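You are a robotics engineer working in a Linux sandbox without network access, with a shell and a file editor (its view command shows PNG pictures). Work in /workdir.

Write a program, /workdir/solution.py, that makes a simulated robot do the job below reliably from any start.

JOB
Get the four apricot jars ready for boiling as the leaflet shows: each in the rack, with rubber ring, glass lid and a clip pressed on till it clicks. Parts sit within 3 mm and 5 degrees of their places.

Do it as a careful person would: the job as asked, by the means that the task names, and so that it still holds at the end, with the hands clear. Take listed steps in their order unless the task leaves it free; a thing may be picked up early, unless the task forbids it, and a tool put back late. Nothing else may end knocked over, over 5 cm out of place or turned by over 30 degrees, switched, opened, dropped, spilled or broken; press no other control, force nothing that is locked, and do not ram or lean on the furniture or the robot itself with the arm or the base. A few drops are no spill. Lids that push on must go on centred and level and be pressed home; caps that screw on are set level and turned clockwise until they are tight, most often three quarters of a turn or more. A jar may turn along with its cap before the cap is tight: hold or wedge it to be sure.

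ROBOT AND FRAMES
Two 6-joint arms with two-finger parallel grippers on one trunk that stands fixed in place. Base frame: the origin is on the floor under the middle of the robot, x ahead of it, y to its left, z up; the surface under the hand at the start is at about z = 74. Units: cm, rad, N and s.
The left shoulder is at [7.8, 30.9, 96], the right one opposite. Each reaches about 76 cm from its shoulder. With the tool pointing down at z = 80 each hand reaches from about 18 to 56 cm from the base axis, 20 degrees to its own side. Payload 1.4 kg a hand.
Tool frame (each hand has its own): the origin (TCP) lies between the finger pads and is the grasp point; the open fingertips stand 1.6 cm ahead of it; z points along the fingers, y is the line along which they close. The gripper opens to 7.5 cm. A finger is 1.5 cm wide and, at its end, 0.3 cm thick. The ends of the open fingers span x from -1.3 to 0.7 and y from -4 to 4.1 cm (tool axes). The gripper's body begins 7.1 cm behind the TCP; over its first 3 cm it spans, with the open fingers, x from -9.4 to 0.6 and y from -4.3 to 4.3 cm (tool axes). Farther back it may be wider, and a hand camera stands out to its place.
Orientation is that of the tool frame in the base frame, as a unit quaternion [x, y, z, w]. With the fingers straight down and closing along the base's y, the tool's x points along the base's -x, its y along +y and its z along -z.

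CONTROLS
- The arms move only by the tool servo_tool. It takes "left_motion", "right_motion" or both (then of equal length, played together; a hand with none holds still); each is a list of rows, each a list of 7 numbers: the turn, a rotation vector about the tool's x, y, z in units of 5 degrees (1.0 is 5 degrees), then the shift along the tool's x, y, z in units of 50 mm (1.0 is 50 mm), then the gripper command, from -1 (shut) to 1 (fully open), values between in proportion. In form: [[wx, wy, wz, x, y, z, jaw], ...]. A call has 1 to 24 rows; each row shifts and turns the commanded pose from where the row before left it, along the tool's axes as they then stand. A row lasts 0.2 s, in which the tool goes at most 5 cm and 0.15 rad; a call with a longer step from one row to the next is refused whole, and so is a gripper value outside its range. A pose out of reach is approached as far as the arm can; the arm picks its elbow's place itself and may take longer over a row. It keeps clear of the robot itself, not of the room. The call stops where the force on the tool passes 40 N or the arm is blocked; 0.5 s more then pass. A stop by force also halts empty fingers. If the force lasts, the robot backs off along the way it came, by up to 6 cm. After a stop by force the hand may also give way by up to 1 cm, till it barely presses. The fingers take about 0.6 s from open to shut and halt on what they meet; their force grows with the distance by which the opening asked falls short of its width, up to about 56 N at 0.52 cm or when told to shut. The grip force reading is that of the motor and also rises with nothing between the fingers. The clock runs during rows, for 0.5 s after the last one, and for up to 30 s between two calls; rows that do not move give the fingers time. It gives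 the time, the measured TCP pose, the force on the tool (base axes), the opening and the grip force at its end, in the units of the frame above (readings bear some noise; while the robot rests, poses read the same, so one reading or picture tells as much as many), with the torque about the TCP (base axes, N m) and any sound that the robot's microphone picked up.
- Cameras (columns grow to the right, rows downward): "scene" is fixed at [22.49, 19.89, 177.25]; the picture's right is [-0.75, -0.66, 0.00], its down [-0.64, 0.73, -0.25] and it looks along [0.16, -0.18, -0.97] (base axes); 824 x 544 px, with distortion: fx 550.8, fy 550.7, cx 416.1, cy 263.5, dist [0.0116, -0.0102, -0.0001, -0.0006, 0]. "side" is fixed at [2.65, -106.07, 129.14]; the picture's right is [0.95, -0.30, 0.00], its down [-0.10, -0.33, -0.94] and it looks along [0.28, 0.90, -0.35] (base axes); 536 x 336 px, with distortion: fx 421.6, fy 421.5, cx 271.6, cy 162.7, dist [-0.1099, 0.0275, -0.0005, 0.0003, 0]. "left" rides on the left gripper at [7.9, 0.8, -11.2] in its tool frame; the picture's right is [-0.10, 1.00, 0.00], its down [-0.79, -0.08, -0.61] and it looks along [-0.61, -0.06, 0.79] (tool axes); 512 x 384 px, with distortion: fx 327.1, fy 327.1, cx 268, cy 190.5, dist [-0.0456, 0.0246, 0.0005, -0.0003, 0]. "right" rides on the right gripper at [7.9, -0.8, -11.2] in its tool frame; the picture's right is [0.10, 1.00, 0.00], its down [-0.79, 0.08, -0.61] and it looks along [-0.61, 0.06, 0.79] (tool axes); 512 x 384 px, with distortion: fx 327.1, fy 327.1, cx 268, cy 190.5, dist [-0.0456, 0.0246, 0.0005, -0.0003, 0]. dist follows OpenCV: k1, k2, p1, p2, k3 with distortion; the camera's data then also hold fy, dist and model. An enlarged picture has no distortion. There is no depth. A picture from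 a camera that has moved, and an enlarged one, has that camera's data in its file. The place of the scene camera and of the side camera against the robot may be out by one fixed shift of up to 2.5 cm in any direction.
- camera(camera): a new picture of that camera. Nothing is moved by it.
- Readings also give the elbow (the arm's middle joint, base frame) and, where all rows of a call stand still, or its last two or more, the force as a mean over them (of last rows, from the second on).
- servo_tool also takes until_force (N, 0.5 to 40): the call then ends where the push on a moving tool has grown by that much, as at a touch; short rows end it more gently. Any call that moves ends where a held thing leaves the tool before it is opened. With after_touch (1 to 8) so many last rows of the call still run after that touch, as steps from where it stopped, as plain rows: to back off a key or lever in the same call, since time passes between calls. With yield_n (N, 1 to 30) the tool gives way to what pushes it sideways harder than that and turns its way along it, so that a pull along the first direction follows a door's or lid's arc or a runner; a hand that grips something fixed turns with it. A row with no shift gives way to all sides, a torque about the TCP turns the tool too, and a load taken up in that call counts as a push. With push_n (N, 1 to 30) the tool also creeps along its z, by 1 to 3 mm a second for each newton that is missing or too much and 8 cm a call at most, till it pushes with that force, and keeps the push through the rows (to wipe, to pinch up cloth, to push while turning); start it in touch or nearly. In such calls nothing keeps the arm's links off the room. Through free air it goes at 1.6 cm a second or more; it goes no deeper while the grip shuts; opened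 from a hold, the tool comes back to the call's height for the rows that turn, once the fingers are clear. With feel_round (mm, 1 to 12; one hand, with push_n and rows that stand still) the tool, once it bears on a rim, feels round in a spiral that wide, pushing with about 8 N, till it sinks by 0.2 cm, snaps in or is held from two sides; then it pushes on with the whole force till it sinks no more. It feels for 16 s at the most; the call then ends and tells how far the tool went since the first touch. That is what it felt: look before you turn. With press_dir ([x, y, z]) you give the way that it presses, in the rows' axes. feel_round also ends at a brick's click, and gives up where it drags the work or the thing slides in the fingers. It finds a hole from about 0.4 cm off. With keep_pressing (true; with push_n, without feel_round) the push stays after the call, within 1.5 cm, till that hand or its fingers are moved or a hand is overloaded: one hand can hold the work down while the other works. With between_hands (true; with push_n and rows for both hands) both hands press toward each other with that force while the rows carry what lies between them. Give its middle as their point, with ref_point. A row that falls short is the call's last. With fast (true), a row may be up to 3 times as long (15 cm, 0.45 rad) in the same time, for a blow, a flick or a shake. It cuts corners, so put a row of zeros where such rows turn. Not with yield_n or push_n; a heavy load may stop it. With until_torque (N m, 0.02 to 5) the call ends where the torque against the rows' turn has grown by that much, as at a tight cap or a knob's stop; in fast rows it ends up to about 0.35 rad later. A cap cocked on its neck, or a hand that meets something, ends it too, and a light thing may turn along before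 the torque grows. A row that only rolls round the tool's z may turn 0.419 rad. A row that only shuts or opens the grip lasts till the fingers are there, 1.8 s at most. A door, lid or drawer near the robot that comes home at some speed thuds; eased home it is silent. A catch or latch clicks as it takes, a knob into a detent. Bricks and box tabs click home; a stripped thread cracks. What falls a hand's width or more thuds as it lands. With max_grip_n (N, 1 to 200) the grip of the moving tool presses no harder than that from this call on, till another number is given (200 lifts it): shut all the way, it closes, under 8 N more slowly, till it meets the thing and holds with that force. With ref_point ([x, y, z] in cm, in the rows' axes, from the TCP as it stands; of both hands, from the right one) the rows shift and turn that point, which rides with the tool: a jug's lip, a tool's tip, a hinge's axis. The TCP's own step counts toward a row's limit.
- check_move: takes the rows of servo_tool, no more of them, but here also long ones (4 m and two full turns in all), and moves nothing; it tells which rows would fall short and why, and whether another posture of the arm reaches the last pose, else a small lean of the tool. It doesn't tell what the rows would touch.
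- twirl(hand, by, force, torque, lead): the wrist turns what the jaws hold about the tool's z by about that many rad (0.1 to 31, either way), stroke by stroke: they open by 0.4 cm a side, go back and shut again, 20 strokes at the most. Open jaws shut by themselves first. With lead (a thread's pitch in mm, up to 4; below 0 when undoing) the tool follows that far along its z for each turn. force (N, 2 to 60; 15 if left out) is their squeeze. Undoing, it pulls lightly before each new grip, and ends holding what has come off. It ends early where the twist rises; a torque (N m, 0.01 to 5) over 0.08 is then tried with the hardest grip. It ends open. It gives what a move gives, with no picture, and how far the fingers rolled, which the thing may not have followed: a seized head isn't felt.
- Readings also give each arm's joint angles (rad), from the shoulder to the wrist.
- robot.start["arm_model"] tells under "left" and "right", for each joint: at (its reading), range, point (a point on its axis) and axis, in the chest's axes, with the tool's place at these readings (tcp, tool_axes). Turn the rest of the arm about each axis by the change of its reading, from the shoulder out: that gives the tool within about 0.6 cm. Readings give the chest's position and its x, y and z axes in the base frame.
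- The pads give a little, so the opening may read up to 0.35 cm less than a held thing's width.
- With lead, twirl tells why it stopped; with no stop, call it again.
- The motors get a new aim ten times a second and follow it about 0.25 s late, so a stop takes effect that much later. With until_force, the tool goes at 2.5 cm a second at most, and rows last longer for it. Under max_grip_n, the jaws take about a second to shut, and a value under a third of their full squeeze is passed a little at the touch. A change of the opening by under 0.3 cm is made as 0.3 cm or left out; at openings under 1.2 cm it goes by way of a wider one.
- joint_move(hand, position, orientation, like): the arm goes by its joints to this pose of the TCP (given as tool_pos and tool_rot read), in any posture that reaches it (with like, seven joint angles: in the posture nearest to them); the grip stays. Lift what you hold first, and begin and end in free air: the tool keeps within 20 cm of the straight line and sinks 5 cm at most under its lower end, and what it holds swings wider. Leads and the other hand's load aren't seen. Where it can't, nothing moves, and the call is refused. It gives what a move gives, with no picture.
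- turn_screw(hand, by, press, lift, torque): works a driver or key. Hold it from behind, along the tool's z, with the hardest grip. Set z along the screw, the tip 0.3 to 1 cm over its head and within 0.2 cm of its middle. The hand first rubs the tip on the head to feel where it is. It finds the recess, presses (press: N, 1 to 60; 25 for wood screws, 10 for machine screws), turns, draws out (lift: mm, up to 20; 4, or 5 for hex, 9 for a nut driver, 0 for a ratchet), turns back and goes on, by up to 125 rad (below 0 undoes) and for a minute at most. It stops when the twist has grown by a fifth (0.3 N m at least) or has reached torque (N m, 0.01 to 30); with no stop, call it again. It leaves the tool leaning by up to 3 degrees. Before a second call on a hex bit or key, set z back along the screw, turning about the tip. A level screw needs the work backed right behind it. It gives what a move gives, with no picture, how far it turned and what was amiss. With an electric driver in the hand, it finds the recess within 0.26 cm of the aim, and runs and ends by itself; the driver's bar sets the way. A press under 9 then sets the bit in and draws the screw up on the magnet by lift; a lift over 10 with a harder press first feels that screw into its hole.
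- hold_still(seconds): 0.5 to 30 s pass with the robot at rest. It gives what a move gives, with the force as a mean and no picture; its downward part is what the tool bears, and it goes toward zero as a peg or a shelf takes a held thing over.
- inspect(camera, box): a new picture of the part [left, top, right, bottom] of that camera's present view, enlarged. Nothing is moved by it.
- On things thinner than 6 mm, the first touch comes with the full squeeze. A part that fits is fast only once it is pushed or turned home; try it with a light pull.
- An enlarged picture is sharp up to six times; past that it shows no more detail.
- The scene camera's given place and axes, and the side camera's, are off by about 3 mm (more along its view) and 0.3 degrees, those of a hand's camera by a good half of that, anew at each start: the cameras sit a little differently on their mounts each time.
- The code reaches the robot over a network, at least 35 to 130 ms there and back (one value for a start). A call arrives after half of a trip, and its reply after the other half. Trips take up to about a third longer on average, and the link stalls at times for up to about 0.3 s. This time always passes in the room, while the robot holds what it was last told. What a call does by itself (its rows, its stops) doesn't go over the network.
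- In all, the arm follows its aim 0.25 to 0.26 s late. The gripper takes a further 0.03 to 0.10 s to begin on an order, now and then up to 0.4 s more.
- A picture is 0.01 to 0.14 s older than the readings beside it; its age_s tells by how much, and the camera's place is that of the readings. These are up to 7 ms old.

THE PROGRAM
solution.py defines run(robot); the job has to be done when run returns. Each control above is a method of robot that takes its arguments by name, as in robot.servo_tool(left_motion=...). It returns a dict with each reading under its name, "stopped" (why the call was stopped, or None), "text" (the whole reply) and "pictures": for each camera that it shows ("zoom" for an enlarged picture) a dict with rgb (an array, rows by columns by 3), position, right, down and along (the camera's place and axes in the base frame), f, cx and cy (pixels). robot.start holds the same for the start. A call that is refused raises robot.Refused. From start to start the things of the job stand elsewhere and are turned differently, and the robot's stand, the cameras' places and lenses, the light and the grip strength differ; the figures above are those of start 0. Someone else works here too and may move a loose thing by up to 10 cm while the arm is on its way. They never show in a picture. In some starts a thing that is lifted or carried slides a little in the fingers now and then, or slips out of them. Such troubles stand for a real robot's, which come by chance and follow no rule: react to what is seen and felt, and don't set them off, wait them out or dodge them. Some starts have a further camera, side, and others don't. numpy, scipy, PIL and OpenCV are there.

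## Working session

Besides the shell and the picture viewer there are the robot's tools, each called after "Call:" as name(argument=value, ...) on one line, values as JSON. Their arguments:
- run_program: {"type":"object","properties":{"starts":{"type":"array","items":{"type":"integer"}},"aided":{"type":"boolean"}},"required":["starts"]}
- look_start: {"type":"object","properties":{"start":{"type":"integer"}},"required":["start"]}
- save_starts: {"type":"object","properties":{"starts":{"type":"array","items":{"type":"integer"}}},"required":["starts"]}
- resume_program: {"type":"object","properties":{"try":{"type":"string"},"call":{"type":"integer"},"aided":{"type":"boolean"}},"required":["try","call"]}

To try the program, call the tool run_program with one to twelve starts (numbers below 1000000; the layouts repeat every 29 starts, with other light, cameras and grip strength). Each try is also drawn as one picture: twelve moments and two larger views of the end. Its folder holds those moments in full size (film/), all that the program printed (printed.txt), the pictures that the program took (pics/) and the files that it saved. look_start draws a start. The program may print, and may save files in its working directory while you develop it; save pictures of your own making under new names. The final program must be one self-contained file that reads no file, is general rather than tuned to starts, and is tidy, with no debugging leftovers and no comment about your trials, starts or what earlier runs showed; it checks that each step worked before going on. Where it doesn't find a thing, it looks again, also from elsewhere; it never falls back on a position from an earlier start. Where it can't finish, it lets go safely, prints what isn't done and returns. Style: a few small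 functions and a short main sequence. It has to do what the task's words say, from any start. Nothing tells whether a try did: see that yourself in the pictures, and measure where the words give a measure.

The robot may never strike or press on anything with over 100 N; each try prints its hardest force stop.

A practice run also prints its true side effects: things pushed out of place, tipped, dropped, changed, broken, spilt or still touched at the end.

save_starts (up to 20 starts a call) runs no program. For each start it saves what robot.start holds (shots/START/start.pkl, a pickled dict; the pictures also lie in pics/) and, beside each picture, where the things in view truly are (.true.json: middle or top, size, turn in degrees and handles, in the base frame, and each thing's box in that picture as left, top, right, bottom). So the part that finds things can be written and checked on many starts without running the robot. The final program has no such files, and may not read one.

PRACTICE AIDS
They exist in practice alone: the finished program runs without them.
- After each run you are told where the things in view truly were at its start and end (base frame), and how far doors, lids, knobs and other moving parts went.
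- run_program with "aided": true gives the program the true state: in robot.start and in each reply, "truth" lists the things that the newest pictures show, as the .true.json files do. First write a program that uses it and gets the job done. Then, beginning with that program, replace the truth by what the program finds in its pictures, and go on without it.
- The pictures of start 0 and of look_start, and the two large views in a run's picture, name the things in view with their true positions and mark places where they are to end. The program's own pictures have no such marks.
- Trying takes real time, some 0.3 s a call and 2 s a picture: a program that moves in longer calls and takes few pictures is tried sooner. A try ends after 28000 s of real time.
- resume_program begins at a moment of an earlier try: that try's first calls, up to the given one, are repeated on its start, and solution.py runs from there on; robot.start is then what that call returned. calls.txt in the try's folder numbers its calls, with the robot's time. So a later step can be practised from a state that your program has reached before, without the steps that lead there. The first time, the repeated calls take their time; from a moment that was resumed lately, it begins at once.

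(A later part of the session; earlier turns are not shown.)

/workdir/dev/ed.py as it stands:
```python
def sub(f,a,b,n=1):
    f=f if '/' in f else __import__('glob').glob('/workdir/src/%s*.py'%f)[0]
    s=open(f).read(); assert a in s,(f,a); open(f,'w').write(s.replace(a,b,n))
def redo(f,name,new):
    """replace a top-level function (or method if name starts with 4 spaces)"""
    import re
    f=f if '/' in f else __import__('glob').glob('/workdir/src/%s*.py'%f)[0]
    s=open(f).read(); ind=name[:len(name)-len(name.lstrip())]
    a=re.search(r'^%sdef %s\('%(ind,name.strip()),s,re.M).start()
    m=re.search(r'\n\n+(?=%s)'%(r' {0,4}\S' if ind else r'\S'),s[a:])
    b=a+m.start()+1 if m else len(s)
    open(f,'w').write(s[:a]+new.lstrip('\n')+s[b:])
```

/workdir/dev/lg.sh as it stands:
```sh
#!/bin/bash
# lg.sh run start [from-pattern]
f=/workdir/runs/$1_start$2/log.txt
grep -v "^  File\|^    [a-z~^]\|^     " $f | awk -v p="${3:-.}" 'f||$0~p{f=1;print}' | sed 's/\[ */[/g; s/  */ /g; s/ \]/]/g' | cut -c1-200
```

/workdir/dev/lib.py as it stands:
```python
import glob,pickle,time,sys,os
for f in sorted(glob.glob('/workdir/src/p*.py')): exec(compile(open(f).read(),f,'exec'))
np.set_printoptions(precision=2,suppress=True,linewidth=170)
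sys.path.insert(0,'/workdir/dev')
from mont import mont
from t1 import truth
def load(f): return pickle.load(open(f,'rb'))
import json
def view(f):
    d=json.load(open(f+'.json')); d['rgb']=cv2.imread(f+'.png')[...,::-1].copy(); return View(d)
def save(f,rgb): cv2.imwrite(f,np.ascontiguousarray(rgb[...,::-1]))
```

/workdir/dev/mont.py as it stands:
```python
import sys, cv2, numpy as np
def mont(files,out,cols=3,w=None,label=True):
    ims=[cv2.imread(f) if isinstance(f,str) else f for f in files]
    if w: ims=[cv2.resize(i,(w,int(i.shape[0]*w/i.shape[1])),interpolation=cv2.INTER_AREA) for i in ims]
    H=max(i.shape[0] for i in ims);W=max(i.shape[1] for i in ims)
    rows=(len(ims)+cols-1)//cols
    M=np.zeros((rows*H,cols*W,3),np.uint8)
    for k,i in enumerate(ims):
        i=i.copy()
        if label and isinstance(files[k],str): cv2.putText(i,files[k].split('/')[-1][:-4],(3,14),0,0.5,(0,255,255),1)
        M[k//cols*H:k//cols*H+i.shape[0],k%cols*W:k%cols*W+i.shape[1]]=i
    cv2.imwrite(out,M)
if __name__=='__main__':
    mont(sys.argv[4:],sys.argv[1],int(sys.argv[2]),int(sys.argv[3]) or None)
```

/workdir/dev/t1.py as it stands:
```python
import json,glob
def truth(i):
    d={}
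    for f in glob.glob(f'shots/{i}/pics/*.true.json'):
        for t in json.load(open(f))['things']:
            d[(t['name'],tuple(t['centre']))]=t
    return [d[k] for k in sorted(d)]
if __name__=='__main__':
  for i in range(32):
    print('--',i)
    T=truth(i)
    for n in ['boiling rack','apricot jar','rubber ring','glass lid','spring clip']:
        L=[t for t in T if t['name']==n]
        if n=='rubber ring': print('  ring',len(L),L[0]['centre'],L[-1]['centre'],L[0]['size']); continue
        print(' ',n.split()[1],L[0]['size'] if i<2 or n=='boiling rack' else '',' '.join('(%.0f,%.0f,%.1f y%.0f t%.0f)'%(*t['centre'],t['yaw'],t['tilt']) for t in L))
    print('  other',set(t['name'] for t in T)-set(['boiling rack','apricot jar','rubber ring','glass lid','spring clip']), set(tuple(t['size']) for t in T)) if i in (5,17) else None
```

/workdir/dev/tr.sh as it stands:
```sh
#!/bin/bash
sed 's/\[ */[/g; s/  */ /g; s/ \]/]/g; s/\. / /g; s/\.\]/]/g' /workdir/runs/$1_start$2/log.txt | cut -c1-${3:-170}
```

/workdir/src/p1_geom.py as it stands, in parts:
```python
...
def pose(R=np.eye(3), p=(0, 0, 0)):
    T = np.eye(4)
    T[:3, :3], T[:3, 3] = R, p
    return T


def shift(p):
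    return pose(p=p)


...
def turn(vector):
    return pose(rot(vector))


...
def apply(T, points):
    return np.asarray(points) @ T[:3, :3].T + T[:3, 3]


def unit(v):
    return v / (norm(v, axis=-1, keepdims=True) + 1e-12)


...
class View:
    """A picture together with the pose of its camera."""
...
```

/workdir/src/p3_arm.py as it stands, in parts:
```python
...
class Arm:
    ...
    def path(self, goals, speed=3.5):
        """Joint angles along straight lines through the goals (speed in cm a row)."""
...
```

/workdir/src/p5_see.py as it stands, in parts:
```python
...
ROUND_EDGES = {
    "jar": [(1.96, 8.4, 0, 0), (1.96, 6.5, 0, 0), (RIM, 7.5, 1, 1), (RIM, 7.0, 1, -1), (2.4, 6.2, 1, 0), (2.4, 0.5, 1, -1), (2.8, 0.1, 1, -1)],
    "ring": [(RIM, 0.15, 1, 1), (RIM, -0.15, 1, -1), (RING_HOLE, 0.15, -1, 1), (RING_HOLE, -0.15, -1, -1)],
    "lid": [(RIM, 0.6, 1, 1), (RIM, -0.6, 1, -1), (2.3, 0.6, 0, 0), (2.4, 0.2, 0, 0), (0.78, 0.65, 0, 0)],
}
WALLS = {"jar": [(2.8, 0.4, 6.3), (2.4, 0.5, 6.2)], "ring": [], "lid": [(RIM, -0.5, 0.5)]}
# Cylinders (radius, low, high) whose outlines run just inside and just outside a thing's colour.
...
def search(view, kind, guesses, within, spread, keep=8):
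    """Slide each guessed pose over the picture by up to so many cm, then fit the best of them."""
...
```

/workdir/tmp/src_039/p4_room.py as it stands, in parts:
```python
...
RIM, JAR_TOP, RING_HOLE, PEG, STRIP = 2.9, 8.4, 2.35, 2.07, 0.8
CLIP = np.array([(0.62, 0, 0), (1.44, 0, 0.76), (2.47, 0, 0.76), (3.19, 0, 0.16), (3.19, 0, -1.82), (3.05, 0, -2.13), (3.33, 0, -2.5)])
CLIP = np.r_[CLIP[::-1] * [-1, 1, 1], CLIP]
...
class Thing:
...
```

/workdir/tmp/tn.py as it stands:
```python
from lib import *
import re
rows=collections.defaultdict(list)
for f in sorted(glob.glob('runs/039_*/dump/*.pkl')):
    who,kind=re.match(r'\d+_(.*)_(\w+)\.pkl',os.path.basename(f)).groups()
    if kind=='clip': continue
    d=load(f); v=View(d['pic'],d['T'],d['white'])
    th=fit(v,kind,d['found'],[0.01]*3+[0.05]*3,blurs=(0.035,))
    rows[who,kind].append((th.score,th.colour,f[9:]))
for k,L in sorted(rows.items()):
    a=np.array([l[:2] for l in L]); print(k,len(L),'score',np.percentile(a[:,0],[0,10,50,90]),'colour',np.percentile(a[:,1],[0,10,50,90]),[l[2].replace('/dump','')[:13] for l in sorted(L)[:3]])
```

```bash
cd /workdir; dev/tr.sh 042 9 | grep -v "see \|seat\| load" | sed 's/p \[[^]]*\]//' | head -75
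```

```text
 210 PLAN ring 0 left [38 38.4 76] tilt 0 yaw 12 lean 32 r9.5 to [60.9 5.5 82.6] yaw -35 lean 32 t 0 cpu 1
 212 f travel n10 want [589 -68 222 122 62 106] short [-3 -7 20 -3 -1 2]  cmd [3 5 -9 9 13 13] tau [4 0 -7 -25 -15 7]
 214 f go n2 want [-7 55 -56 4 -25 -19] short [-0 -4 12 3 -3 -1]  cmd [-5 8 -17 15 -19 -16] tau [-4 -5 -11 -34 9 -6]
 215 f stroke n5 want [0 195 0 -107 8 -3] short [-0 4 -7 12 -2 4]  cmd [-5 14 -9 -15 12 -11] tau [-3 3 -5 -20 12 -5]
 216 f trim n1 want [0 0 0 6 -1 7] short [-0 2 1 5 3 -1]  cmd [-5 -7 -1 19 -15 11] tau [0 -1 -1 -3 -3 1]
 217 f trim n1 want [0 0 0 8 1 -1] short [0 0 -0 6 1 -0]  cmd [-4 -8 -2 24 -16 11] tau [-2 0 1 7 6 -1]
 218 f trim n1 want [0 0 0 6 0 -0] short [0 -0 0 -11 0 -1]  cmd [-4 -9 -2 11 -16 11] tau [1 -5 -7 -22 -3 3]
 219 f trim n1 want [0 0 0 -12 0 -1] short [-0 1 -0 2 2 -1]  cmd [-4 -8 -2 -16 -14 -13] tau [-2 -3 -3 -10 6 -5]
 220 f stroke n4 want [0 92 0 -69 5 -1] short [-0 4 -3 -0 -0 -0]  cmd [-5 17 -5 -18 13 -13] tau [-1 -2 -8 -26 7 -3]
 220 lowered miss [0.06 0.01 -0.05] [0.6 -0.2 0] F [-1.5, -0.2, 0.4]
 223 f stroke n3 want [0 -130 0 100 0 -0] short [-1 8 6 1 -1 0]  cmd [-6 -22 4 15 11 -12] tau [-2 -5 1 9 8 -1]
 225 f go n2 want [-90 -50 7 30 -55 -69] short [-7 -4 5 1 -5 -9]  cmd [-12 -28 21 15 -21 -21] tau [-1 3 13 47 4 -3]
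 226 f stroke n3 want [0 83 0 -51 8 -11] short [0 -8 -3 3 -3 1]  cmd [-10 7 -5 -14 10 -18] tau [-3 -3 -8 -30 13 -4]
 228 f stroke n1 want [0 32 0 -28 29 25] short [0 4 -1 7 3 3]  cmd [-9 14 -3 -8 13 14] tau [-2 3 -3 -15 8 -1]
 229 f trim n1 want [0 0 0 9 2 3] short [0 2 0 -1 2 3]  cmd [-10 -5 -2 14 14 16] tau [-5 1 -1 -1 17 -2]
 230 f stroke n3 want [0 71 0 -59 1 4] short [1 9 -1 -7 -5 -3]  cmd [-8 22 -3 -17 8 12] tau [0 1 -4 -13 -1 6]
 231 f stroke n1 want [0 8 0 -8 -10 -6] short [0 4 -0 -3 -3 3]  cmd [-9 23 -2 -18 -22 -15] tau [-1 8 3 3 -1 -2]
 232 f trim n1 want [0 0 0 -1 -3 5] short [1 2 0 -2 -1 4]  cmd [-8 -2 -2 -19 -22 17] tau [-4 -4 -7 -19 8 2]
 233 f trim n1 want [0 0 0 0 -4 1] short [-0 0 -0 2 -3 -3]  cmd [-10 -4 -2 -17 -25 13] tau [1 -2 -3 -11 -9 5]
 233 lowered miss [-0.05 0.05 -0.15] [1.9 -0.1 0.1] F [-0.1, -0.4, -0.2]
 234 hold left 0.48 miss [-0.2 -0.1 -0.22]
 235 f stroke n3 want [0 -172 0 128 0 0] short [4 -3 5 3 10 -4]  cmd [-6 -30 3 17 -15 9] tau [-2 -4 2 14 3 -3]
 236 f travel n19 want [-617 843 -1722 873 122 144] short [2 27 -34 20 8 0]  cmd [-7 46 -54 37 18 14] tau [3 -21 -28 -134 -1 7]
 239 f stroke n4 want [0 73 0 -24 0 36] short [2 13 -5 6 -3 -0]  cmd [-8 32 -7 -13 7 14] tau [-4 3 -3 -33 7 2]
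 240 f trim n1 want [0 0 0 9 -11 1] short [0 1 4 -0 9 -1]  cmd [-9 0 2 16 -16 12] tau [-2 10 9 36 -0 -2]
 241 f trim n1 want [0 0 0 4 10 -1] short [0 0 -0 -2 7 1]  cmd [-9 -0 -3 14 17 -15] tau [-3 7 9 41 9 -5]
 242 f trim n1 want [0 0 0 -4 5 -1] short [-0 1 -3 3 -5 1]  cmd [-10 0 -5 -12 10 -14] tau [-3 -0 0 1 8 -2]
 243 f trim n1 want [0 0 0 1 -6 1] short [0 -2 4 7 -2 -3]  cmd [-10 -3 1 -6 -20 9] tau [-2 10 13 62 4 -0]
 244 f stroke n4 want [0 41 0 -8 -2 -5] short [1 -1 5 1 7 0]  cmd [-8 26 3 -12 -13 -14] tau [0 -3 -17 -118 -4 1]
 245 f trim n1 want [0 0 0 7 5 1] short [-0 0 5 3 -0 -1]  cmd [-10 -1 3 17 11 9] tau [-8 6 5 17 14 -4]
 246 f trim n1 want [0 0 0 8 1 1] short [0 0 1 8 1 1]  cmd [-9 -1 -2 24 12 11] tau [-2 9 9 32 5 -0]
 247 f trim n1 want [0 0 0 8 0 1] short [0 1 -3 8 0 0]  cmd [-10 0 -5 30 12 11] tau [-6 -6 -8 -36 11 2]
 248 f trim n1 want [0 0 0 6 0 0] short [0 -2 5 4 0 1]  cmd [-9 -3 3 31 12 11] tau [-3 10 15 77 7 -3]
 248 lowered miss [-0.15 0.1 -0.3] [-2.8 3.6 -0.1] F [3.9, -1.6, 0.6]
 250 f stroke n4 want [0 -103 0 38 -0 -0] short [-1 -4 14 -18 -2 -2]  cmd [-11 -33 11 12 10 9] tau [-6 12 17 87 13 -5]
 251 f travel n2 want [9 -119 214 -95 5 8] short [3 -12 21 -16 6 4]  cmd [9 -44 37 -28 18 15] tau [1 10 22 109 2 -1]
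 252 DONE ring true off [0 -0.1 3.4] tilt 0 yaw 
 252 PLAN ring 2 left [45.8 38.4 75.9] tilt 0 yaw 12 lean 26 r9.8 to [60.4 15.5 82.6] yaw -12 lean 26 t 347 cpu 4
 254 f travel n18 want [652 -479 1046 -477 -91 -185] short [-1 -17 1 -5 -6 -0]  cmd [4 10 31 -28 11 -14] tau [1 9 6 10 -1 -1]
 256 f stroke n4 want [0 112 0 -86 -28 -73] short [-0 -12 -4 9 -1 -3]  cmd [5 15 1 -14 -15 -17] tau [1 9 1 -12 -4 1]
 257 f trim n1 want [0 0 0 -8 0 -3] short [-4 2 0 3 1 -1]  cmd [2 -9 5 -14 -15 -17] tau [1 3 3 9 -4 -2]
 258 f trim n1 want [0 0 0 6 12 -0] short [-0 -0 0 -4 1 2]  cmd [5 -11 5 13 18 -14] tau [-1 -3 -3 -7 6 -3]
 259 f trim n1 want [0 0 0 -6 2 5] short [0 1 -0 -1 -2 3]  cmd [6 -10 5 -16 15 17] tau [3 0 3 12 -4 4]
 260 f stroke n3 want [0 49 0 -40 -5 1] short [-1 -1 -2 3 2 -2]  cmd [5 17 3 -13 -13 14] tau [2 6 1 -6 -8 6]
 261 f trim n1 want [0 0 0 -2 6 1] short [0 3 2 2 1 -0]  cmd [6 -8 7 -12 17 14] tau [-0 3 7 21 2 2]
 262 f trim n1 want [0 0 0 10 0 -0] short [1 0 -0 -4 0 -1]  cmd [6 -11 5 11 16 14] tau [-1 -1 5 21 3 5]
 263 f trim n1 want [0 0 0 -5 -1 -1] short [-1 -1 0 -4 1 3]  cmd [4 -12 5 -16 -12 -13] tau [2 4 8 27 -6 -3]
 263 lowered miss [0.06 -0.01 -0.03] [2 0.5 -0.1] F [1.6, 0.1, 0.2]
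 266 f stroke n3 want [0 -92 0 68 -0 0] short [1 10 2 -5 1 4]  cmd [6 -31 7 7 -12 -10] tau [-2 -5 2 22 5 -4]
 268 f go n2 want [-77 -20 -17 36 -61 -49] short [4 4 8 -1 -5 -1]  cmd [-5 -29 -13 8 -18 -15] tau [-2 -16 -13 -26 0 -2]
 269 f stroke n3 want [0 67 0 -33 -3 -1] short [-0 -1 -4 9 -1 1]  cmd [-7 17 1 -5 -17 -13] tau [-5 5 -2 -18 12 -6]
 271 f stroke n2 want [0 26 0 -8 42 55] short [1 2 -1 -3 -2 4]  cmd [-6 19 4 -12 15 19] tau [0 9 4 1 3 2]
 272 f trim n1 want [0 0 0 -4 -5 4] short [-1 3 1 -4 -2 -5]  cmd [-7 -6 6 -14 -19 12] tau [-6 -0 -1 -4 10 -1]
 273 f stroke n3 want [0 50 0 -40 -1 -7] short [1 2 -2 0 -1 2]  cmd [-6 19 3 -13 -19 -13] tau [6 9 1 -11 -15 1]
 273 lowered miss [0.01 0.05 -0.05] [1.4 -0.4 -0] F [-1.1, -1.2, 2.5]
 274 hold left 0.52 miss [-0.1 -0.06 -0.06]
 275 f stroke n3 want [0 -121 0 88 0 0] short [-1 -2 4 3 4 0]  cmd [-7 -35 9 11 -15 -13] tau [-3 -5 4 28 5 -2]
 276 f travel n14 want [-404 428 -1086 670 244 492] short [4 -8 29 -8 5 6]  cmd [-3 11 9 2 20 20] tau [7 -9 -20 -113 -13 15]
 279 f stroke n4 want [0 75 0 -20 -15 -16] short [0 11 -7 8 4 -1]  cmd [-7 29 -2 -5 -15 -14] tau [1 3 -2 -22 -2 -4]
 280 f trim n1 want [0 0 0 9 6 -1] short [1 1 3 3 4 1]  cmd [-6 -3 8 13 19 -13] tau [-2 7 9 44 7 -5]
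 281 f trim n1 want [0 0 0 6 2 1] short [0 1 -2 2 -2 -1]  cmd [-6 -4 3 14 16 13] tau [3 1 2 9 -5 4]
 282 f stroke n3 want [0 40 0 -19 -5 -1] short [-0 8 -6 -3 1 -0]  cmd [-7 34 -1 -10 -15 -14] tau [-5 28 14 -1 3 -2]
 283 f stroke n1 want [0 5 0 -8 2 -0] short [1 6 -4 -6 -3 1]  cmd [-6 38 1 -15 14 -13] tau [-1 19 -3 -87 3 4]
 284 f trim n1 want [0 0 0 -7 -5 1] short [-1 2 3 -10 -0 -1]  cmd [-7 0 8 -23 -16 12] tau [-1 2 -8 -63 -4 8]
 285 f trim n1 want [0 0 0 -6 1 1] short [0 0 -1 7 -2 -3]  cmd [-6 -1 4 -13 13 10] tau [-3 -8 -10 -48 6 6]
 286 f trim n1 want [0 0 0 8 -1 -5] short [-0 -2 5 5 -3 -3]  cmd [-7 -4 9 18 11 -17] tau [-3 8 11 54 7 -8]
 287 f trim n1 want [0 0 0 9 -1 -3] short [0 2 1 -21 2 1]  cmd [-7 1 5 -4 -14 -15] tau [-0 -17 -22 -97 0 1]
 287 lowered miss [0.46 -0.11 -0.4] [-0.3 -0 -0] F [-4.8, 1.7, -1.7]
 289 f stroke n4 want [0 -110 0 39 -0 -0] short [-1 -12 8 -8 1 4]  cmd [-7 -47 13 -6 -13 -12] tau [-2 -8 -6 -17 3 -2]
 290 TROUBLE/PRINT a ring does not sit right
 292 f stroke n4 want [0 -98 0 12 -0 -0] short [-1 -9 11 4 1 1]  cmd [-7 -52 15 1 -14 -14] tau [-3 -2 4 36 5 -6]
 294 f travel n28 want [1599 -692 737 152 -165 -361] short [6 -15 -0 15 9 3]  cmd [11 16 -21 15 -6 -13] tau [3 -6 -16 -69 -9 -2]
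 296 rack [55.68 10.22 74.9] 92.7 [-0.92 -0.17 0]
 307 SURVEY [('jar', 0, 0), ('ring', 3, 0), ('lid', 4, 0), ('clip', 4, 0)]
 307 END t 403 cpu 11 wall 175
```

```bash
cd /workdir; cat > tmp/bias.py <<'E'
from lib import *
import re
def bbc(th): return apply(th.T,{'jar':Z*4.2,'clip':-Z*0.87}.get(th.kind,0*Z))
def tn(d,kind,p):
    L=[t for t in d['truth'] if t['name'].split()[-1]==kind]
    t=min(L,key=lambda t:norm(np.array(t['centre'])+d['off']-p),default=None)
    return None if t is None or norm(np.array(t['centre'])+d['off']-p)>1.5 else np.array(t['centre'])+d['off']
def err(d,th,v):
    p=tn(d,th.kind,bbc(th))
    if p is None: return None
    e=bbc(th)-p
    if th.kind=='jar': e=apply(th.T,Z*8.4)-p-Z*4.2
    ray=unit(p-v.T[:3,3]); side=unit(np.cross(ray,Z)); up=np.cross(side,ray); return np.array([e@ray,e@side,e@up,norm(p-v.T[:3,3])])
if __name__=='__main__':
  rows=collections.defaultdict(list)
  for dr in sorted(glob.glob('runs/%s_*'%sys.argv[1])):
    last=None
    for f in sorted(glob.glob(dr+'/dump/*.pkl')):
        who,kind=re.match(r'\d+_(.*)_(\w+)\.pkl',os.path.basename(f)).groups()
        if who not in ('load','true_seat'): continue
        d=load(f); v=View(d['pic'],d['T'],d['white'])
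        if who=='load':
            th=fit(v,kind,d['found'],[0.05,0.08,0.05,0.3,0.08,0.3],d['tool'][:3,:3]); last=(kind,err(d,th,v))
        else:
            out=[]
            for spread in ([0.08]*3+[0.4]*3,[0.01]*2+[0.08]+[0.4]*3,[0.01]*2+[0.08]+[0.4,0.4,0.05]):
                th=search(v,kind,[d['guess']],1.0,spread); e=err(d,th,v)
                if e is not None and last[1] is not None:
                    ray=unit(th.middle-v.T[:3,3]); h=norm(ray[:2]); rel=e-last[1]
                    out.append((rel[0]*h+rel[2]*abs(ray[2]),rel[1],rel[0]*ray[2]+rel[2]*h))
            if len(out)==3: rows[last[0]].append(np.r_[np.ravel(out),last[1],e])
  for k,L in rows.items():
    L=np.array(L); print(k,len(L)); print(' med',np.median(L,0)); print(' mad',1.48*np.median(np.abs(L-np.median(L,0)),0)); print(' sd ',L.std(0))
E
dev/py tmp/bias.py 039
```

```text
ring 29
 med [ 0.12 -0.    0.03  0.12 -0.01  0.03  0.06 -0.    0.09  0.14 -0.04 -0.05 14.94  0.09 -0.05  0.06 21.41]
 mad [0.05 0.04 0.08 0.08 0.05 0.09 0.05 0.05 0.04 0.05 0.06 0.09 0.31 0.06 0.06 0.09 0.52]
 sd  [0.1  0.05 0.09 0.09 0.05 0.08 0.05 0.05 0.05 0.08 0.07 0.09 0.32 0.06 0.08 0.1  0.55]
lid 17
 med [-0.13 -0.02  0.3  -0.13 -0.02  0.31 -0.13 -0.02  0.31  0.36  0.01 -0.03 14.26  0.02 -0.05  0.08 19.5 ]
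 mad [0.09 0.03 0.09 0.11 0.04 0.08 0.07 0.04 0.09 0.15 0.1  0.13 0.45 0.07 0.1  0.15 0.5 ]
 sd  [0.1  0.03 0.08 0.08 0.03 0.09 0.07 0.03 0.08 0.12 0.09 0.13 0.36 0.07 0.09 0.13 0.74]
clip 10
 med [ 0.04 -0.01 -0.07  0.03 -0.01 -0.06 -0.15 -0.01  0.12  0.25 -0.08 -0.04 13.91  0.1  -0.05 -0.05 18.59]
 mad [0.08 0.03 0.08 0.1  0.03 0.06 0.08 0.03 0.03 0.06 0.05 0.15 0.21 0.11 0.05 0.15 0.57]
 sd  [0.07 0.03 0.06 0.09 0.03 0.06 0.08 0.03 0.05 0.06 0.06 0.11 0.28 0.1  0.05 0.11 0.69]
```

```bash
cd /workdir; cat > tmp/e.py <<'E'
from ed import *
sub('p5','''    "jar": [(1.96, 8.4, 0, 0), (1.96, 6.5, 0, 0), (RIM, 7.5, 1, 1), (RIM, 7.0, 1, -1), (2.4, 6.2, 1, 0), (2.4, 0.5, 1, -1), (2.8, 0.1, 1, -1)],''','''    "jar": [(1.94, 8.4, 0, 0), (1.94, 6.5, 0, 0), (2.87, 7.5, 1, 1), (2.87, 7.0, 1, -1), (2.38, 6.2, 1, 0),
            (2.38, 0.5, 1, -1), (2.77, 0.1, 1, -1)],''')
sub('p5','''[(RIM, 0.6, 1, 1), (RIM, -0.6, 1, -1), (2.3, 0.6, 0, 0), (2.4, 0.2, 0, 0), (0.78, 0.65, 0, 0)]''','''[(2.85, 0.6, 1, 1), (2.85, -0.6, 1, -1), (2.26, 0.6, 0, 0), (2.36, 0.2, 0, 0), (0.77, 0.65, 0, 0)]''')
sub('p5','''[(2.8, 0.4, 6.3), (2.4, 0.5, 6.2)], "ring": [], "lid": [(RIM, -0.5, 0.5)]}''','''[(2.77, 0.4, 6.3), (2.38, 0.5, 6.2)], "ring": [], "lid": [(2.85, -0.5, 0.5)]}''')
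sub('p4','''CLIP = np.array([(0.62, 0, 0), (1.44, 0, 0.76), (2.47, 0, 0.76), (3.19, 0, 0.16), (3.19, 0, -1.82), (3.05, 0, -2.13), (3.33, 0, -2.5)])''','''CLIP = np.array([(0.61, 0, 0), (1.42, 0, 0.75), (2.44, 0, 0.75), (3.15, 0, 0.16), (3.15, 0, -1.8), (3.01, 0, -2.11),
                 (3.29, 0, -2.47)])''')
E
dev/py tmp/e.py; dev/py tmp/bias.py 039; dev/py tmp/tn.py | cut -c1-110
```

```text
ring 29
 med [ 0.   -0.01  0.15  0.   -0.01  0.16 -0.01 -0.01  0.16  0.14 -0.04 -0.05 14.94  0.01 -0.05  0.05 21.41]
 mad [0.07 0.05 0.08 0.06 0.05 0.07 0.05 0.05 0.03 0.05 0.06 0.09 0.31 0.06 0.06 0.09 0.52]
 sd  [0.09 0.05 0.09 0.08 0.05 0.07 0.05 0.05 0.05 0.08 0.07 0.09 0.32 0.05 0.08 0.1  0.55]
lid 17
 med [ 0.02 -0.03  0.16  0.02 -0.03  0.17  0.01 -0.03  0.17  0.14  0.01 -0.03 14.26  0.02 -0.05  0.08 19.5 ]
 mad [0.1  0.04 0.11 0.11 0.04 0.1  0.06 0.05 0.11 0.15 0.09 0.12 0.45 0.07 0.1  0.15 0.5 ]
 sd  [0.1  0.03 0.09 0.09 0.03 0.09 0.07 0.04 0.08 0.12 0.09 0.12 0.36 0.07 0.09 0.13 0.74]
clip 10
 med [-0.06 -0.    0.06 -0.08 -0.01  0.08 -0.11 -0.01  0.08  0.1  -0.08 -0.05 13.91 -0.07 -0.07 -0.06 18.59]
 mad [0.07 0.03 0.08 0.07 0.03 0.08 0.07 0.03 0.05 0.05 0.05 0.14 0.21 0.09 0.06 0.15 0.57]
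 sd  [0.08 0.03 0.07 0.08 0.03 0.06 0.08 0.03 0.04 0.05 0.06 0.11 0.28 0.07 0.05 0.12 0.69]
('approach', 'jar') 36 score [0.17 0.39 0.53 0.59] colour [0.33 0.37 0.43 0.51] ['start8/0130_a', 'start11/014
('approach', 'lid') 22 score [0.3  0.32 0.43 0.5 ] colour [0.47 0.55 0.81 0.94] ['start8/0605_a', 'start8/0589
('approach', 'ring') 40 score [0.59 0.65 0.77 0.8 ] colour [0.42 0.85 0.99 1.  ] ['start2/0338_a', 'start8/051
('install', 'jar') 31 score [0.26 0.41 0.48 0.55] colour [0.38 0.41 0.48 0.59] ['start13/0192_', 'start8/0179_
('install', 'lid') 18 score [0.32 0.37 0.41 0.47] colour [0.57 0.59 0.72 0.85] ['start1/0449_i', 'start4/0503_
('install', 'ring') 28 score [0.39 0.58 0.69 0.76] colour [0.62 0.8  0.87 1.  ] ['start4/0332_i', 'start13/033
('load', 'jar') 53 score [0.28 0.35 0.43 0.5 ] colour [0.29 0.38 0.49 0.6 ] ['start8/0208_l', 'start8/0196_l',
('load', 'lid') 18 score [0.25 0.33 0.39 0.44] colour [0.88 0.89 0.98 1.  ] ['start4/0487_l', 'start1/0437_l',
('load', 'ring') 30 score [0.47 0.54 0.61 0.66] colour [0.83 0.85 0.89 0.92] ['start1/0327_l', 'start8/0486_l'
('open_gap', 'ring') 38 score [0.51 0.54 0.69 0.73] colour [0.39 0.72 0.96 1.  ] ['start9/0459_o', 'start4/036
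('true_seat', 'jar') 29 score [0.36 0.4  0.5  0.64] colour [0.26 0.33 0.45 0.5 ] ['start9/0346_t', 'start9/040
('true_seat', 'lid') 13 score [0.34 0.36 0.43 0.49] colour [0.59 0.64 0.73 0.83] ['start1/0657_t', 'start6/081
('true_seat', 'ring') 18 score [0.36 0.55 0.67 0.71] colour [0.42 0.64 0.81 0.89] ['start1/0438_t', 'start4/04
```

```bash
cd /workdir; dev/lg.sh 039 8 " 127 PLAN" | head -48 | cut -c1-150; ls runs/039_start8/ov | sed -n 8,32p | tr '\n' ' '; cd runs/039_start8/ov; /workdir/dev/py /workdir/dev/mont.py /workdir/tmp/a.png 3 460 $PWD/0130* $PWD/0183* $PWD/0196* $PWD/0208* $PWD/0235* $PWD/013[5-9]* | head
```

```text
 127 PLAN jar 1 left [39.5 35. 79.2] tilt 1 yaw -2 lean 21 r9.8 to [45.9 8.2 74.9] yaw -29 lean 20 t 202 cpu 18
 130 see approach jar s0.15 d [1.88 4.8 0.73] r24 tilt 23.6 NONE
 130 TROUBLE/PRINT a jar is not where it was seen
 135 rack [50.81 13.2 74.9] 90.6 [-0.98 0.71 0.]
 140 id jar True s0.39 [38.43 38.88 77.61] tilt 91 err [0.92 -1.87 -0.58] 80
 149 SURVEY [('jar', 2, 0), ('ring', 4, 0), ('lid', 4, 0), ('clip', 4, 0)]
 149 PLAN jar 1 left [64.9 41.2 78.4] tilt 1 yaw 1 lean 44 r9.3 to [45.9 8.2 74.9] yaw -29 lean 43 t 214 cpu 27
 152 see approach jar s0.47 d [0.07 0.51 0.07] r4 tilt 0.8 err [0.02 0.76 -0.11] T 0 
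 158 lowered miss [0.03 -0.02 -0.13] [-0.1 -0.2 0.1] F [-0.6, 0.4, 0.6]
 159 hold left 5.67 miss [0.02 -0.01 -0.13]
 163 load jar #0 s0.33 (0.33) w5.67 d [-0.03 0. 0.02] r [0. 1. 1.] tilt 1.0 err [0.45 -0.04 -0.04] T 1
 165 seat d [0.06 -0.22 0.02]
 167 load jar #0 s0.29 (0.29) w5.67 d [-0.01 0. 0.06] r [-2. 1. -3.] tilt 1.1 err [0.31 -0.2 -0.11] T 2
 175 lowered miss [-0.11 0.11 -0.18] [-2.3 0. -0.1] F [-0.3, 0.8, -1.3]
 179 see install jar s0.31 d [0.34 -0.21 -0.16] r1 tilt 0.9 err [0.39 -0.36 -0.14] T 0 
 179 DONE jar true off [-0.05 -0.04 -0.] tilt 0 yaw 
 179 PLAN jar 3 left [38.4 38.9 77.6] tilt 91 yaw -62 lean 40 r6.4 to [45.8 18.2 74.9] yaw 1 lean 52 t 271 cpu 29
 183 see approach jar s0.34 d [-0.53 0.33 0.12] r3 tilt 92.3 err [0.55 -1.45 -0.57] T 80 
 191 lowered miss [0. 0.04 0.38] [-0. 0.2 0.1] F [-0.3, -0.7, 0.3]
 192 hold left 5.45 miss [0. 0.04 0.4]
 196 load jar #0 s0.24 (0.24) w5.45 d [-0.34 -0.03 0.19] r [-2. -2. 2.] tilt 3.3 err [0.53 -0.23 1.58] T 171
 197 seat d [0.14 0.15 -0.07]
 205 TROUBLE/PRINT the left hand met something on its way down
 208 load jar #8 s0.24 (0.20) w5.40 d [-0.15 0.01 0.2] r [2. 23. -1.] tilt 23.3 err [1. -0.64 1.45] T 153
 217 rack [42.82 18.01 74.9] 95.8 [-0.98 0.71 0.]
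 218 id jar False s0.21 [36.07 21.97 80.1] tilt 11
 220 id ring True s0.45 [40.15 44.69 76.6] tilt 17 err [-0.07 0.08 -0.6] 35
 221 id ring True s0.44 [31.38 44.79 76.56] tilt 11 err [-0.24 -0.12 -0.24] 40
 231 SURVEY [('jar', 1, 0), ('ring', 4, 0), ('lid', 4, 0), ('clip', 4, 0)]
 231 PLAN jar 3 left [35.2 40.4 77.7] tilt 88 yaw -3 lean 54 r3.6 to [37.3 22.5 74.9] yaw -249 lean 34 t 333 cpu 38
 235 see approach jar s0.36 d [-0.13 0.37 -0.29] r5 tilt 88.0 err [-0.29 0.27 -0.19] T 89 
 242 lowered miss [0.04 0. 0.15] [-4.7 -0.3 -0.6] F [0.0, 0.4, -1.7]
 243 hold left 5.43 miss [0.06 0.02 0.17]
 247 load jar #0 s0.61 (0.61) w5.43 d [-0.01 -0.01 0.05] r [-0. -1. 0.] tilt 4.4 err [-0.33 0.17 -0.27] T 4
 248 seat d [-0.34 0.34 -0.24]
 257 lowered miss [-0.06 -0.03 -0.22] [-3.8 -0.9 0.1] F [0.4, 1.6, -0.1]
 260 see install jar s0.68 d [-0.02 0.11 -0.16] r2 tilt 0.5 err [-0.3 0.31 -0.4] T 0 
 260 DONE jar true off [-0.01 0.14 -0.] tilt 0 yaw 
 260 PLAN ring 0 left [47.8 44.3 75.9] tilt 0 yaw 8 lean 26 r9.9 to [48.3 13.5 82.6] yaw -32 lean 26 t 386 cpu 41
 264 see approach ring s0.65 d [-0.14 0.45 -0.12] r2 tilt 0.6 err [-0.32 0.48 -0.13] T 0 
 269 lowered miss [0. 0.02 -0.06] [0.1 -0. -0.1] F [-0.2, -0.3, -1.2]
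 276 see open_gap ring s0.60 d [0.05 -0.34 -0.01] r1 tilt 0.7 err [-0.27 0.44 -0.14] T 0 
 283 lowered miss [0.03 0.04 -0.04] [1.5 -0.7 0.2] F [-2.6, -0.7, 3.5]
 284 hold left 0.54 miss [0. -0.02 -0.02]
 287 load ring #0 s0.52 (0.52) w0.54 d [-0.16 -0.09 0.07] r [-2. 0. 0.] tilt 4.8 err [0.17 0.03 -0.15] T 4
 288 see true_seat jar s0.61 d [0.25 -0.25 -0.16] r1 tilt 0.7 err [0.24 -0.07 -0.16] T 0 
 288 seat d [0.28 -0.15 -0.16]
 297 lowered miss [-0. -0.03 -0.3] [-1.8 2.7 -0.1] F [0.7, -0.5, 0.4]
0127_install_jar.jpg 0130_approach_jar.jpg 0140_id_jar.jpg 0152_approach_jar.jpg 0163_load_jar.jpg 0167_load_jar.jpg 0179_install_jar.jpg 0183_approach_jar.jpg 0196_load_jar.jpg 0208_load_jar.jpg 0218_id_jar.jpg 0220_id_ring.jpg 0221_id_ring.jpg 0235_approach_jar.jpg 0247_load_jar.jpg 0260_install_jar.jpg 0264_approach_ring.jpg 0276_open_gap_ring.jpg 0287_load_ring.jpg 0288_true_seat_jar.jpg 0300_install_ring.jpg 0303_approach_ring.jpg 0319_open_gap_ring.jpg 0328_load_ring.jpg 0329_true_seat_jar.jpg [ WARN:0@0.017] global loadsave.cpp:275 findDecoder imread_('/workdir/runs/039_start8/ov/013[5-9]*'): can't open/read file: check file path/integrity
Traceback (most recent call last):
  File "/workdir/dev/mont.py", line 14, in <module>
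    mont(sys.argv[4:],sys.argv[1],int(sys.argv[2]),int(sys.argv[3]) or None)
    ~~~~^^^^^^^^^^^^^^^^^^^^^^^^^^^^^^^^^^^^^^^^^^^^^^^^^^^^^^^^^^^^^^^^^^^^
  File "/workdir/dev/mont.py", line 4, in mont
    if w: ims=[cv2.resize(i,(w,int(i.shape[0]*w/i.shape[1])),interpolation=cv2.INTER_AREA) for i in ims]
                                   ^^^^^^^
AttributeError: 'NoneType' object has no attribute 'shape'
```

View /workdir/tmp/a.png

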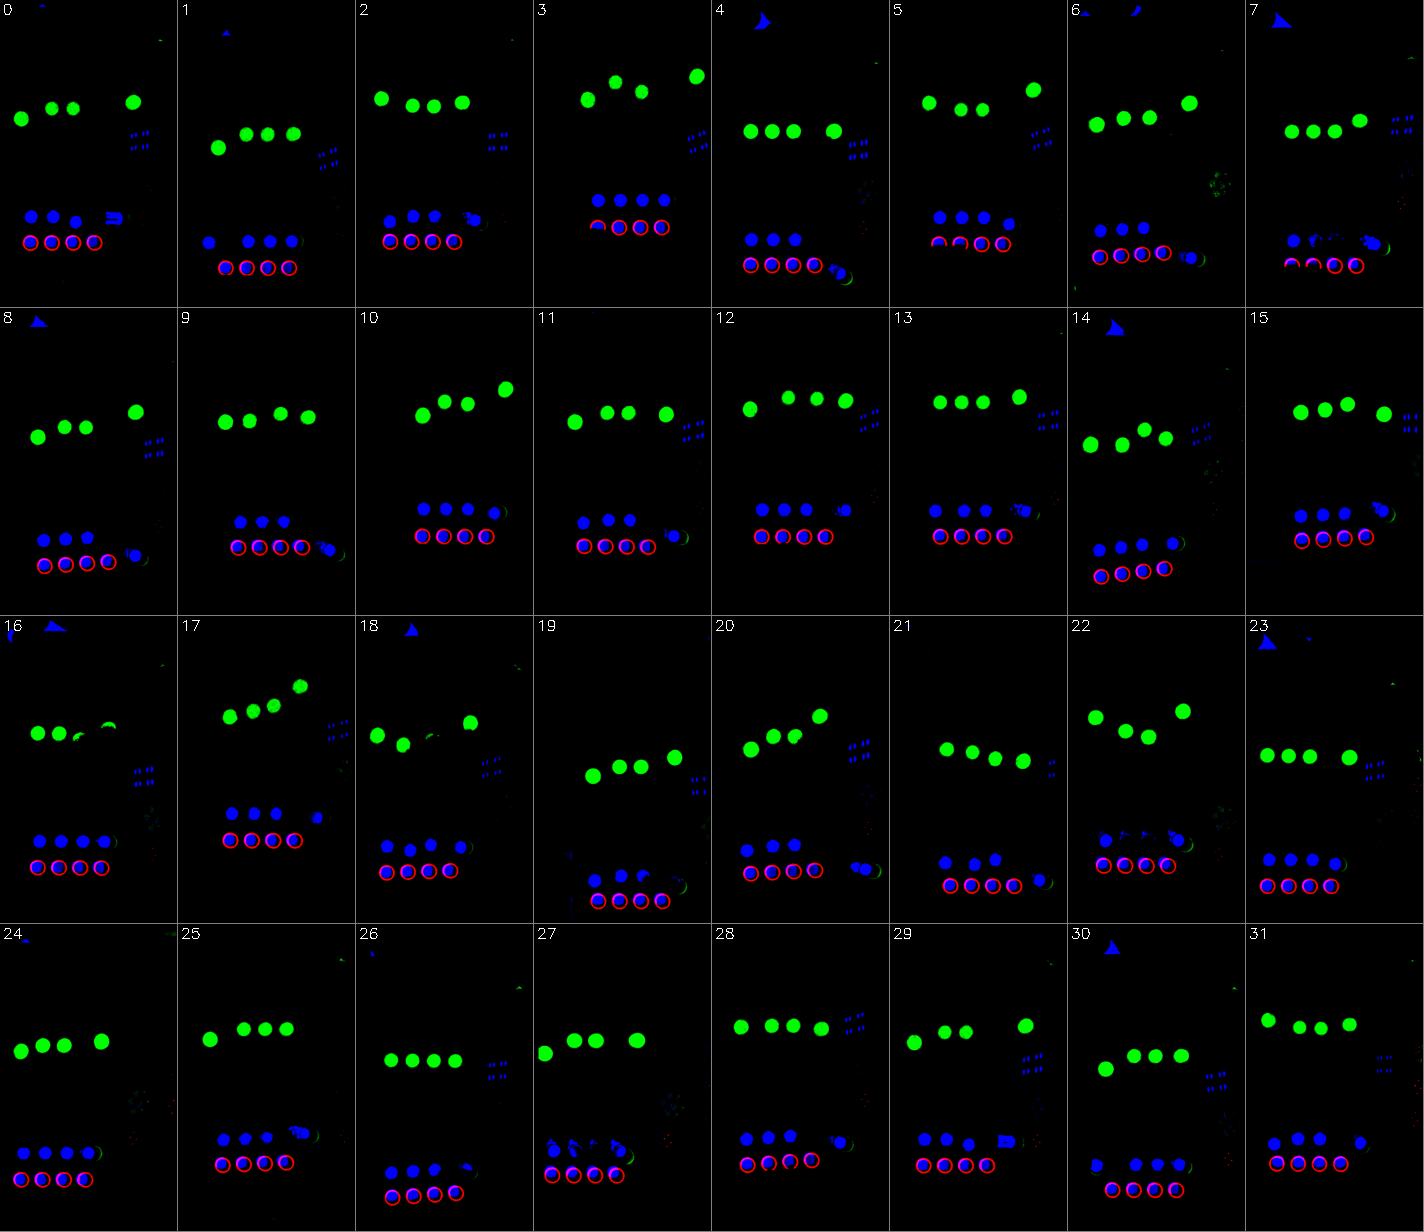

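```bash
cd /workdir/runs/039_start8/ov; /workdir/dev/py /workdir/dev/mont.py /workdir/tmp/b.png 3 440 $PWD/0130* $PWD/0140* $PWD/0183* $PWD/0196* $PWD/0208* $PWD/0235*
```

```text
(no output)
```

View /workdir/tmp/b.png

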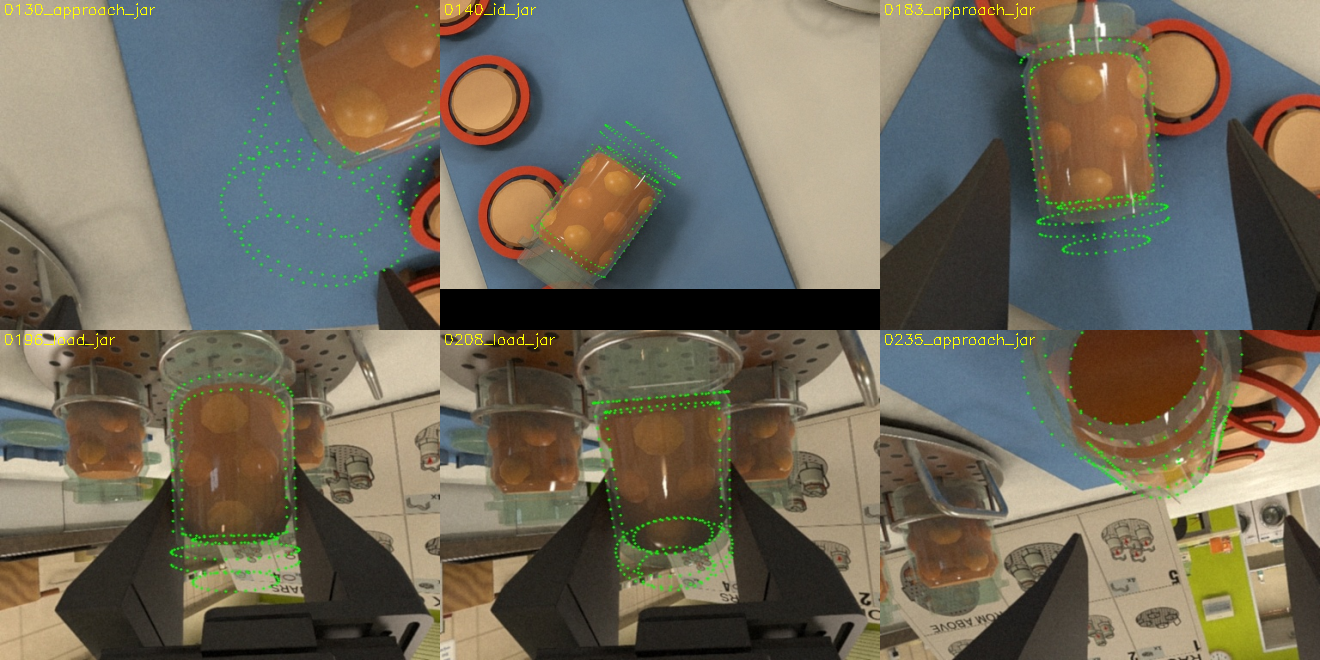

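```bash
cd /workdir; cat > tmp/c.py <<'E'
from lib import *
FLIP=pose(rot(X*np.pi),Z*6.7)
ims=[]
fs=['runs/039_start8/dump/0183_approach_jar.pkl','runs/039_start8/dump/0196_load_jar.pkl','runs/039_start8/dump/0208_load_jar.pkl']
for f in glob.glob('runs/*/dump/*_jar.pkl'):
    d=load(f)
    if f not in fs and (Thing('jar',d['found']).tilt>1 or '039' in f and 'load' in f and hash(f)%4==0): fs.append(f)
for f in fs:
    d=load(f); v=View(d['pic'],d['T'],d['white']); out=[]
    for F in (np.eye(4),FLIP):
        T=d['found']@F; ax=unit(np.cross(Z,T[:3,2])); c=apply(T,Z*3.3)
        G=[shift(c)@turn(ax*a)@shift(-c)@T for a in (0,0.17,-0.17)]
        th=search(v,'jar',G,1.0,[0.1]*3+[0.5]*3); out.append('%.2f t%.0f'%(th.score,th.tilt/DEG))
    print(f,out)
E
dev/py tmp/c.py
```

```text
runs/039_start8/dump/0183_approach_jar.pkl ['0.39 t92', '0.46 t79']
runs/039_start8/dump/0196_load_jar.pkl ['0.29 t4', '0.35 t169']
runs/039_start8/dump/0208_load_jar.pkl ['0.30 t18', '0.37 t156']
runs/039_start9/dump/0144_load_jar.pkl ['0.38 t1', '0.26 t175']
runs/039_start8/dump/0235_approach_jar.pkl ['0.37 t88', '0.19 t94']
runs/039_start8/dump/0167_load_jar.pkl ['0.35 t1', '0.35 t169']
runs/039_start1/dump/0137_load_jar.pkl ['0.51 t3', '0.31 t177']
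runs/039_start1/dump/0169_load_jar.pkl ['0.46 t4', '0.28 t179']
runs/039_start1/dump/0104_load_jar.pkl ['0.48 t2', '0.28 t173']
runs/028_start8/dump/0306_approach_jar.pkl ['0.40 t92', '0.34 t90']
runs/028_start8/dump/0196_approach_jar.pkl ['0.53 t95', '0.33 t91']
runs/028_start8/dump/0303_approach_jar.pkl ['0.46 t88', '0.35 t83']
runs/039_start13/dump/0082_load_jar.pkl ['0.49 t2', '0.28 t179']
runs/039_start13/dump/0173_load_jar.pkl ['0.37 t1', '0.34 t176']
runs/039_start4/dump/0129_load_jar.pkl ['0.39 t5', '0.26 t178']
runs/039_start6/dump/0164_load_jar.pkl ['0.31 t3', '0.23 t174']
```

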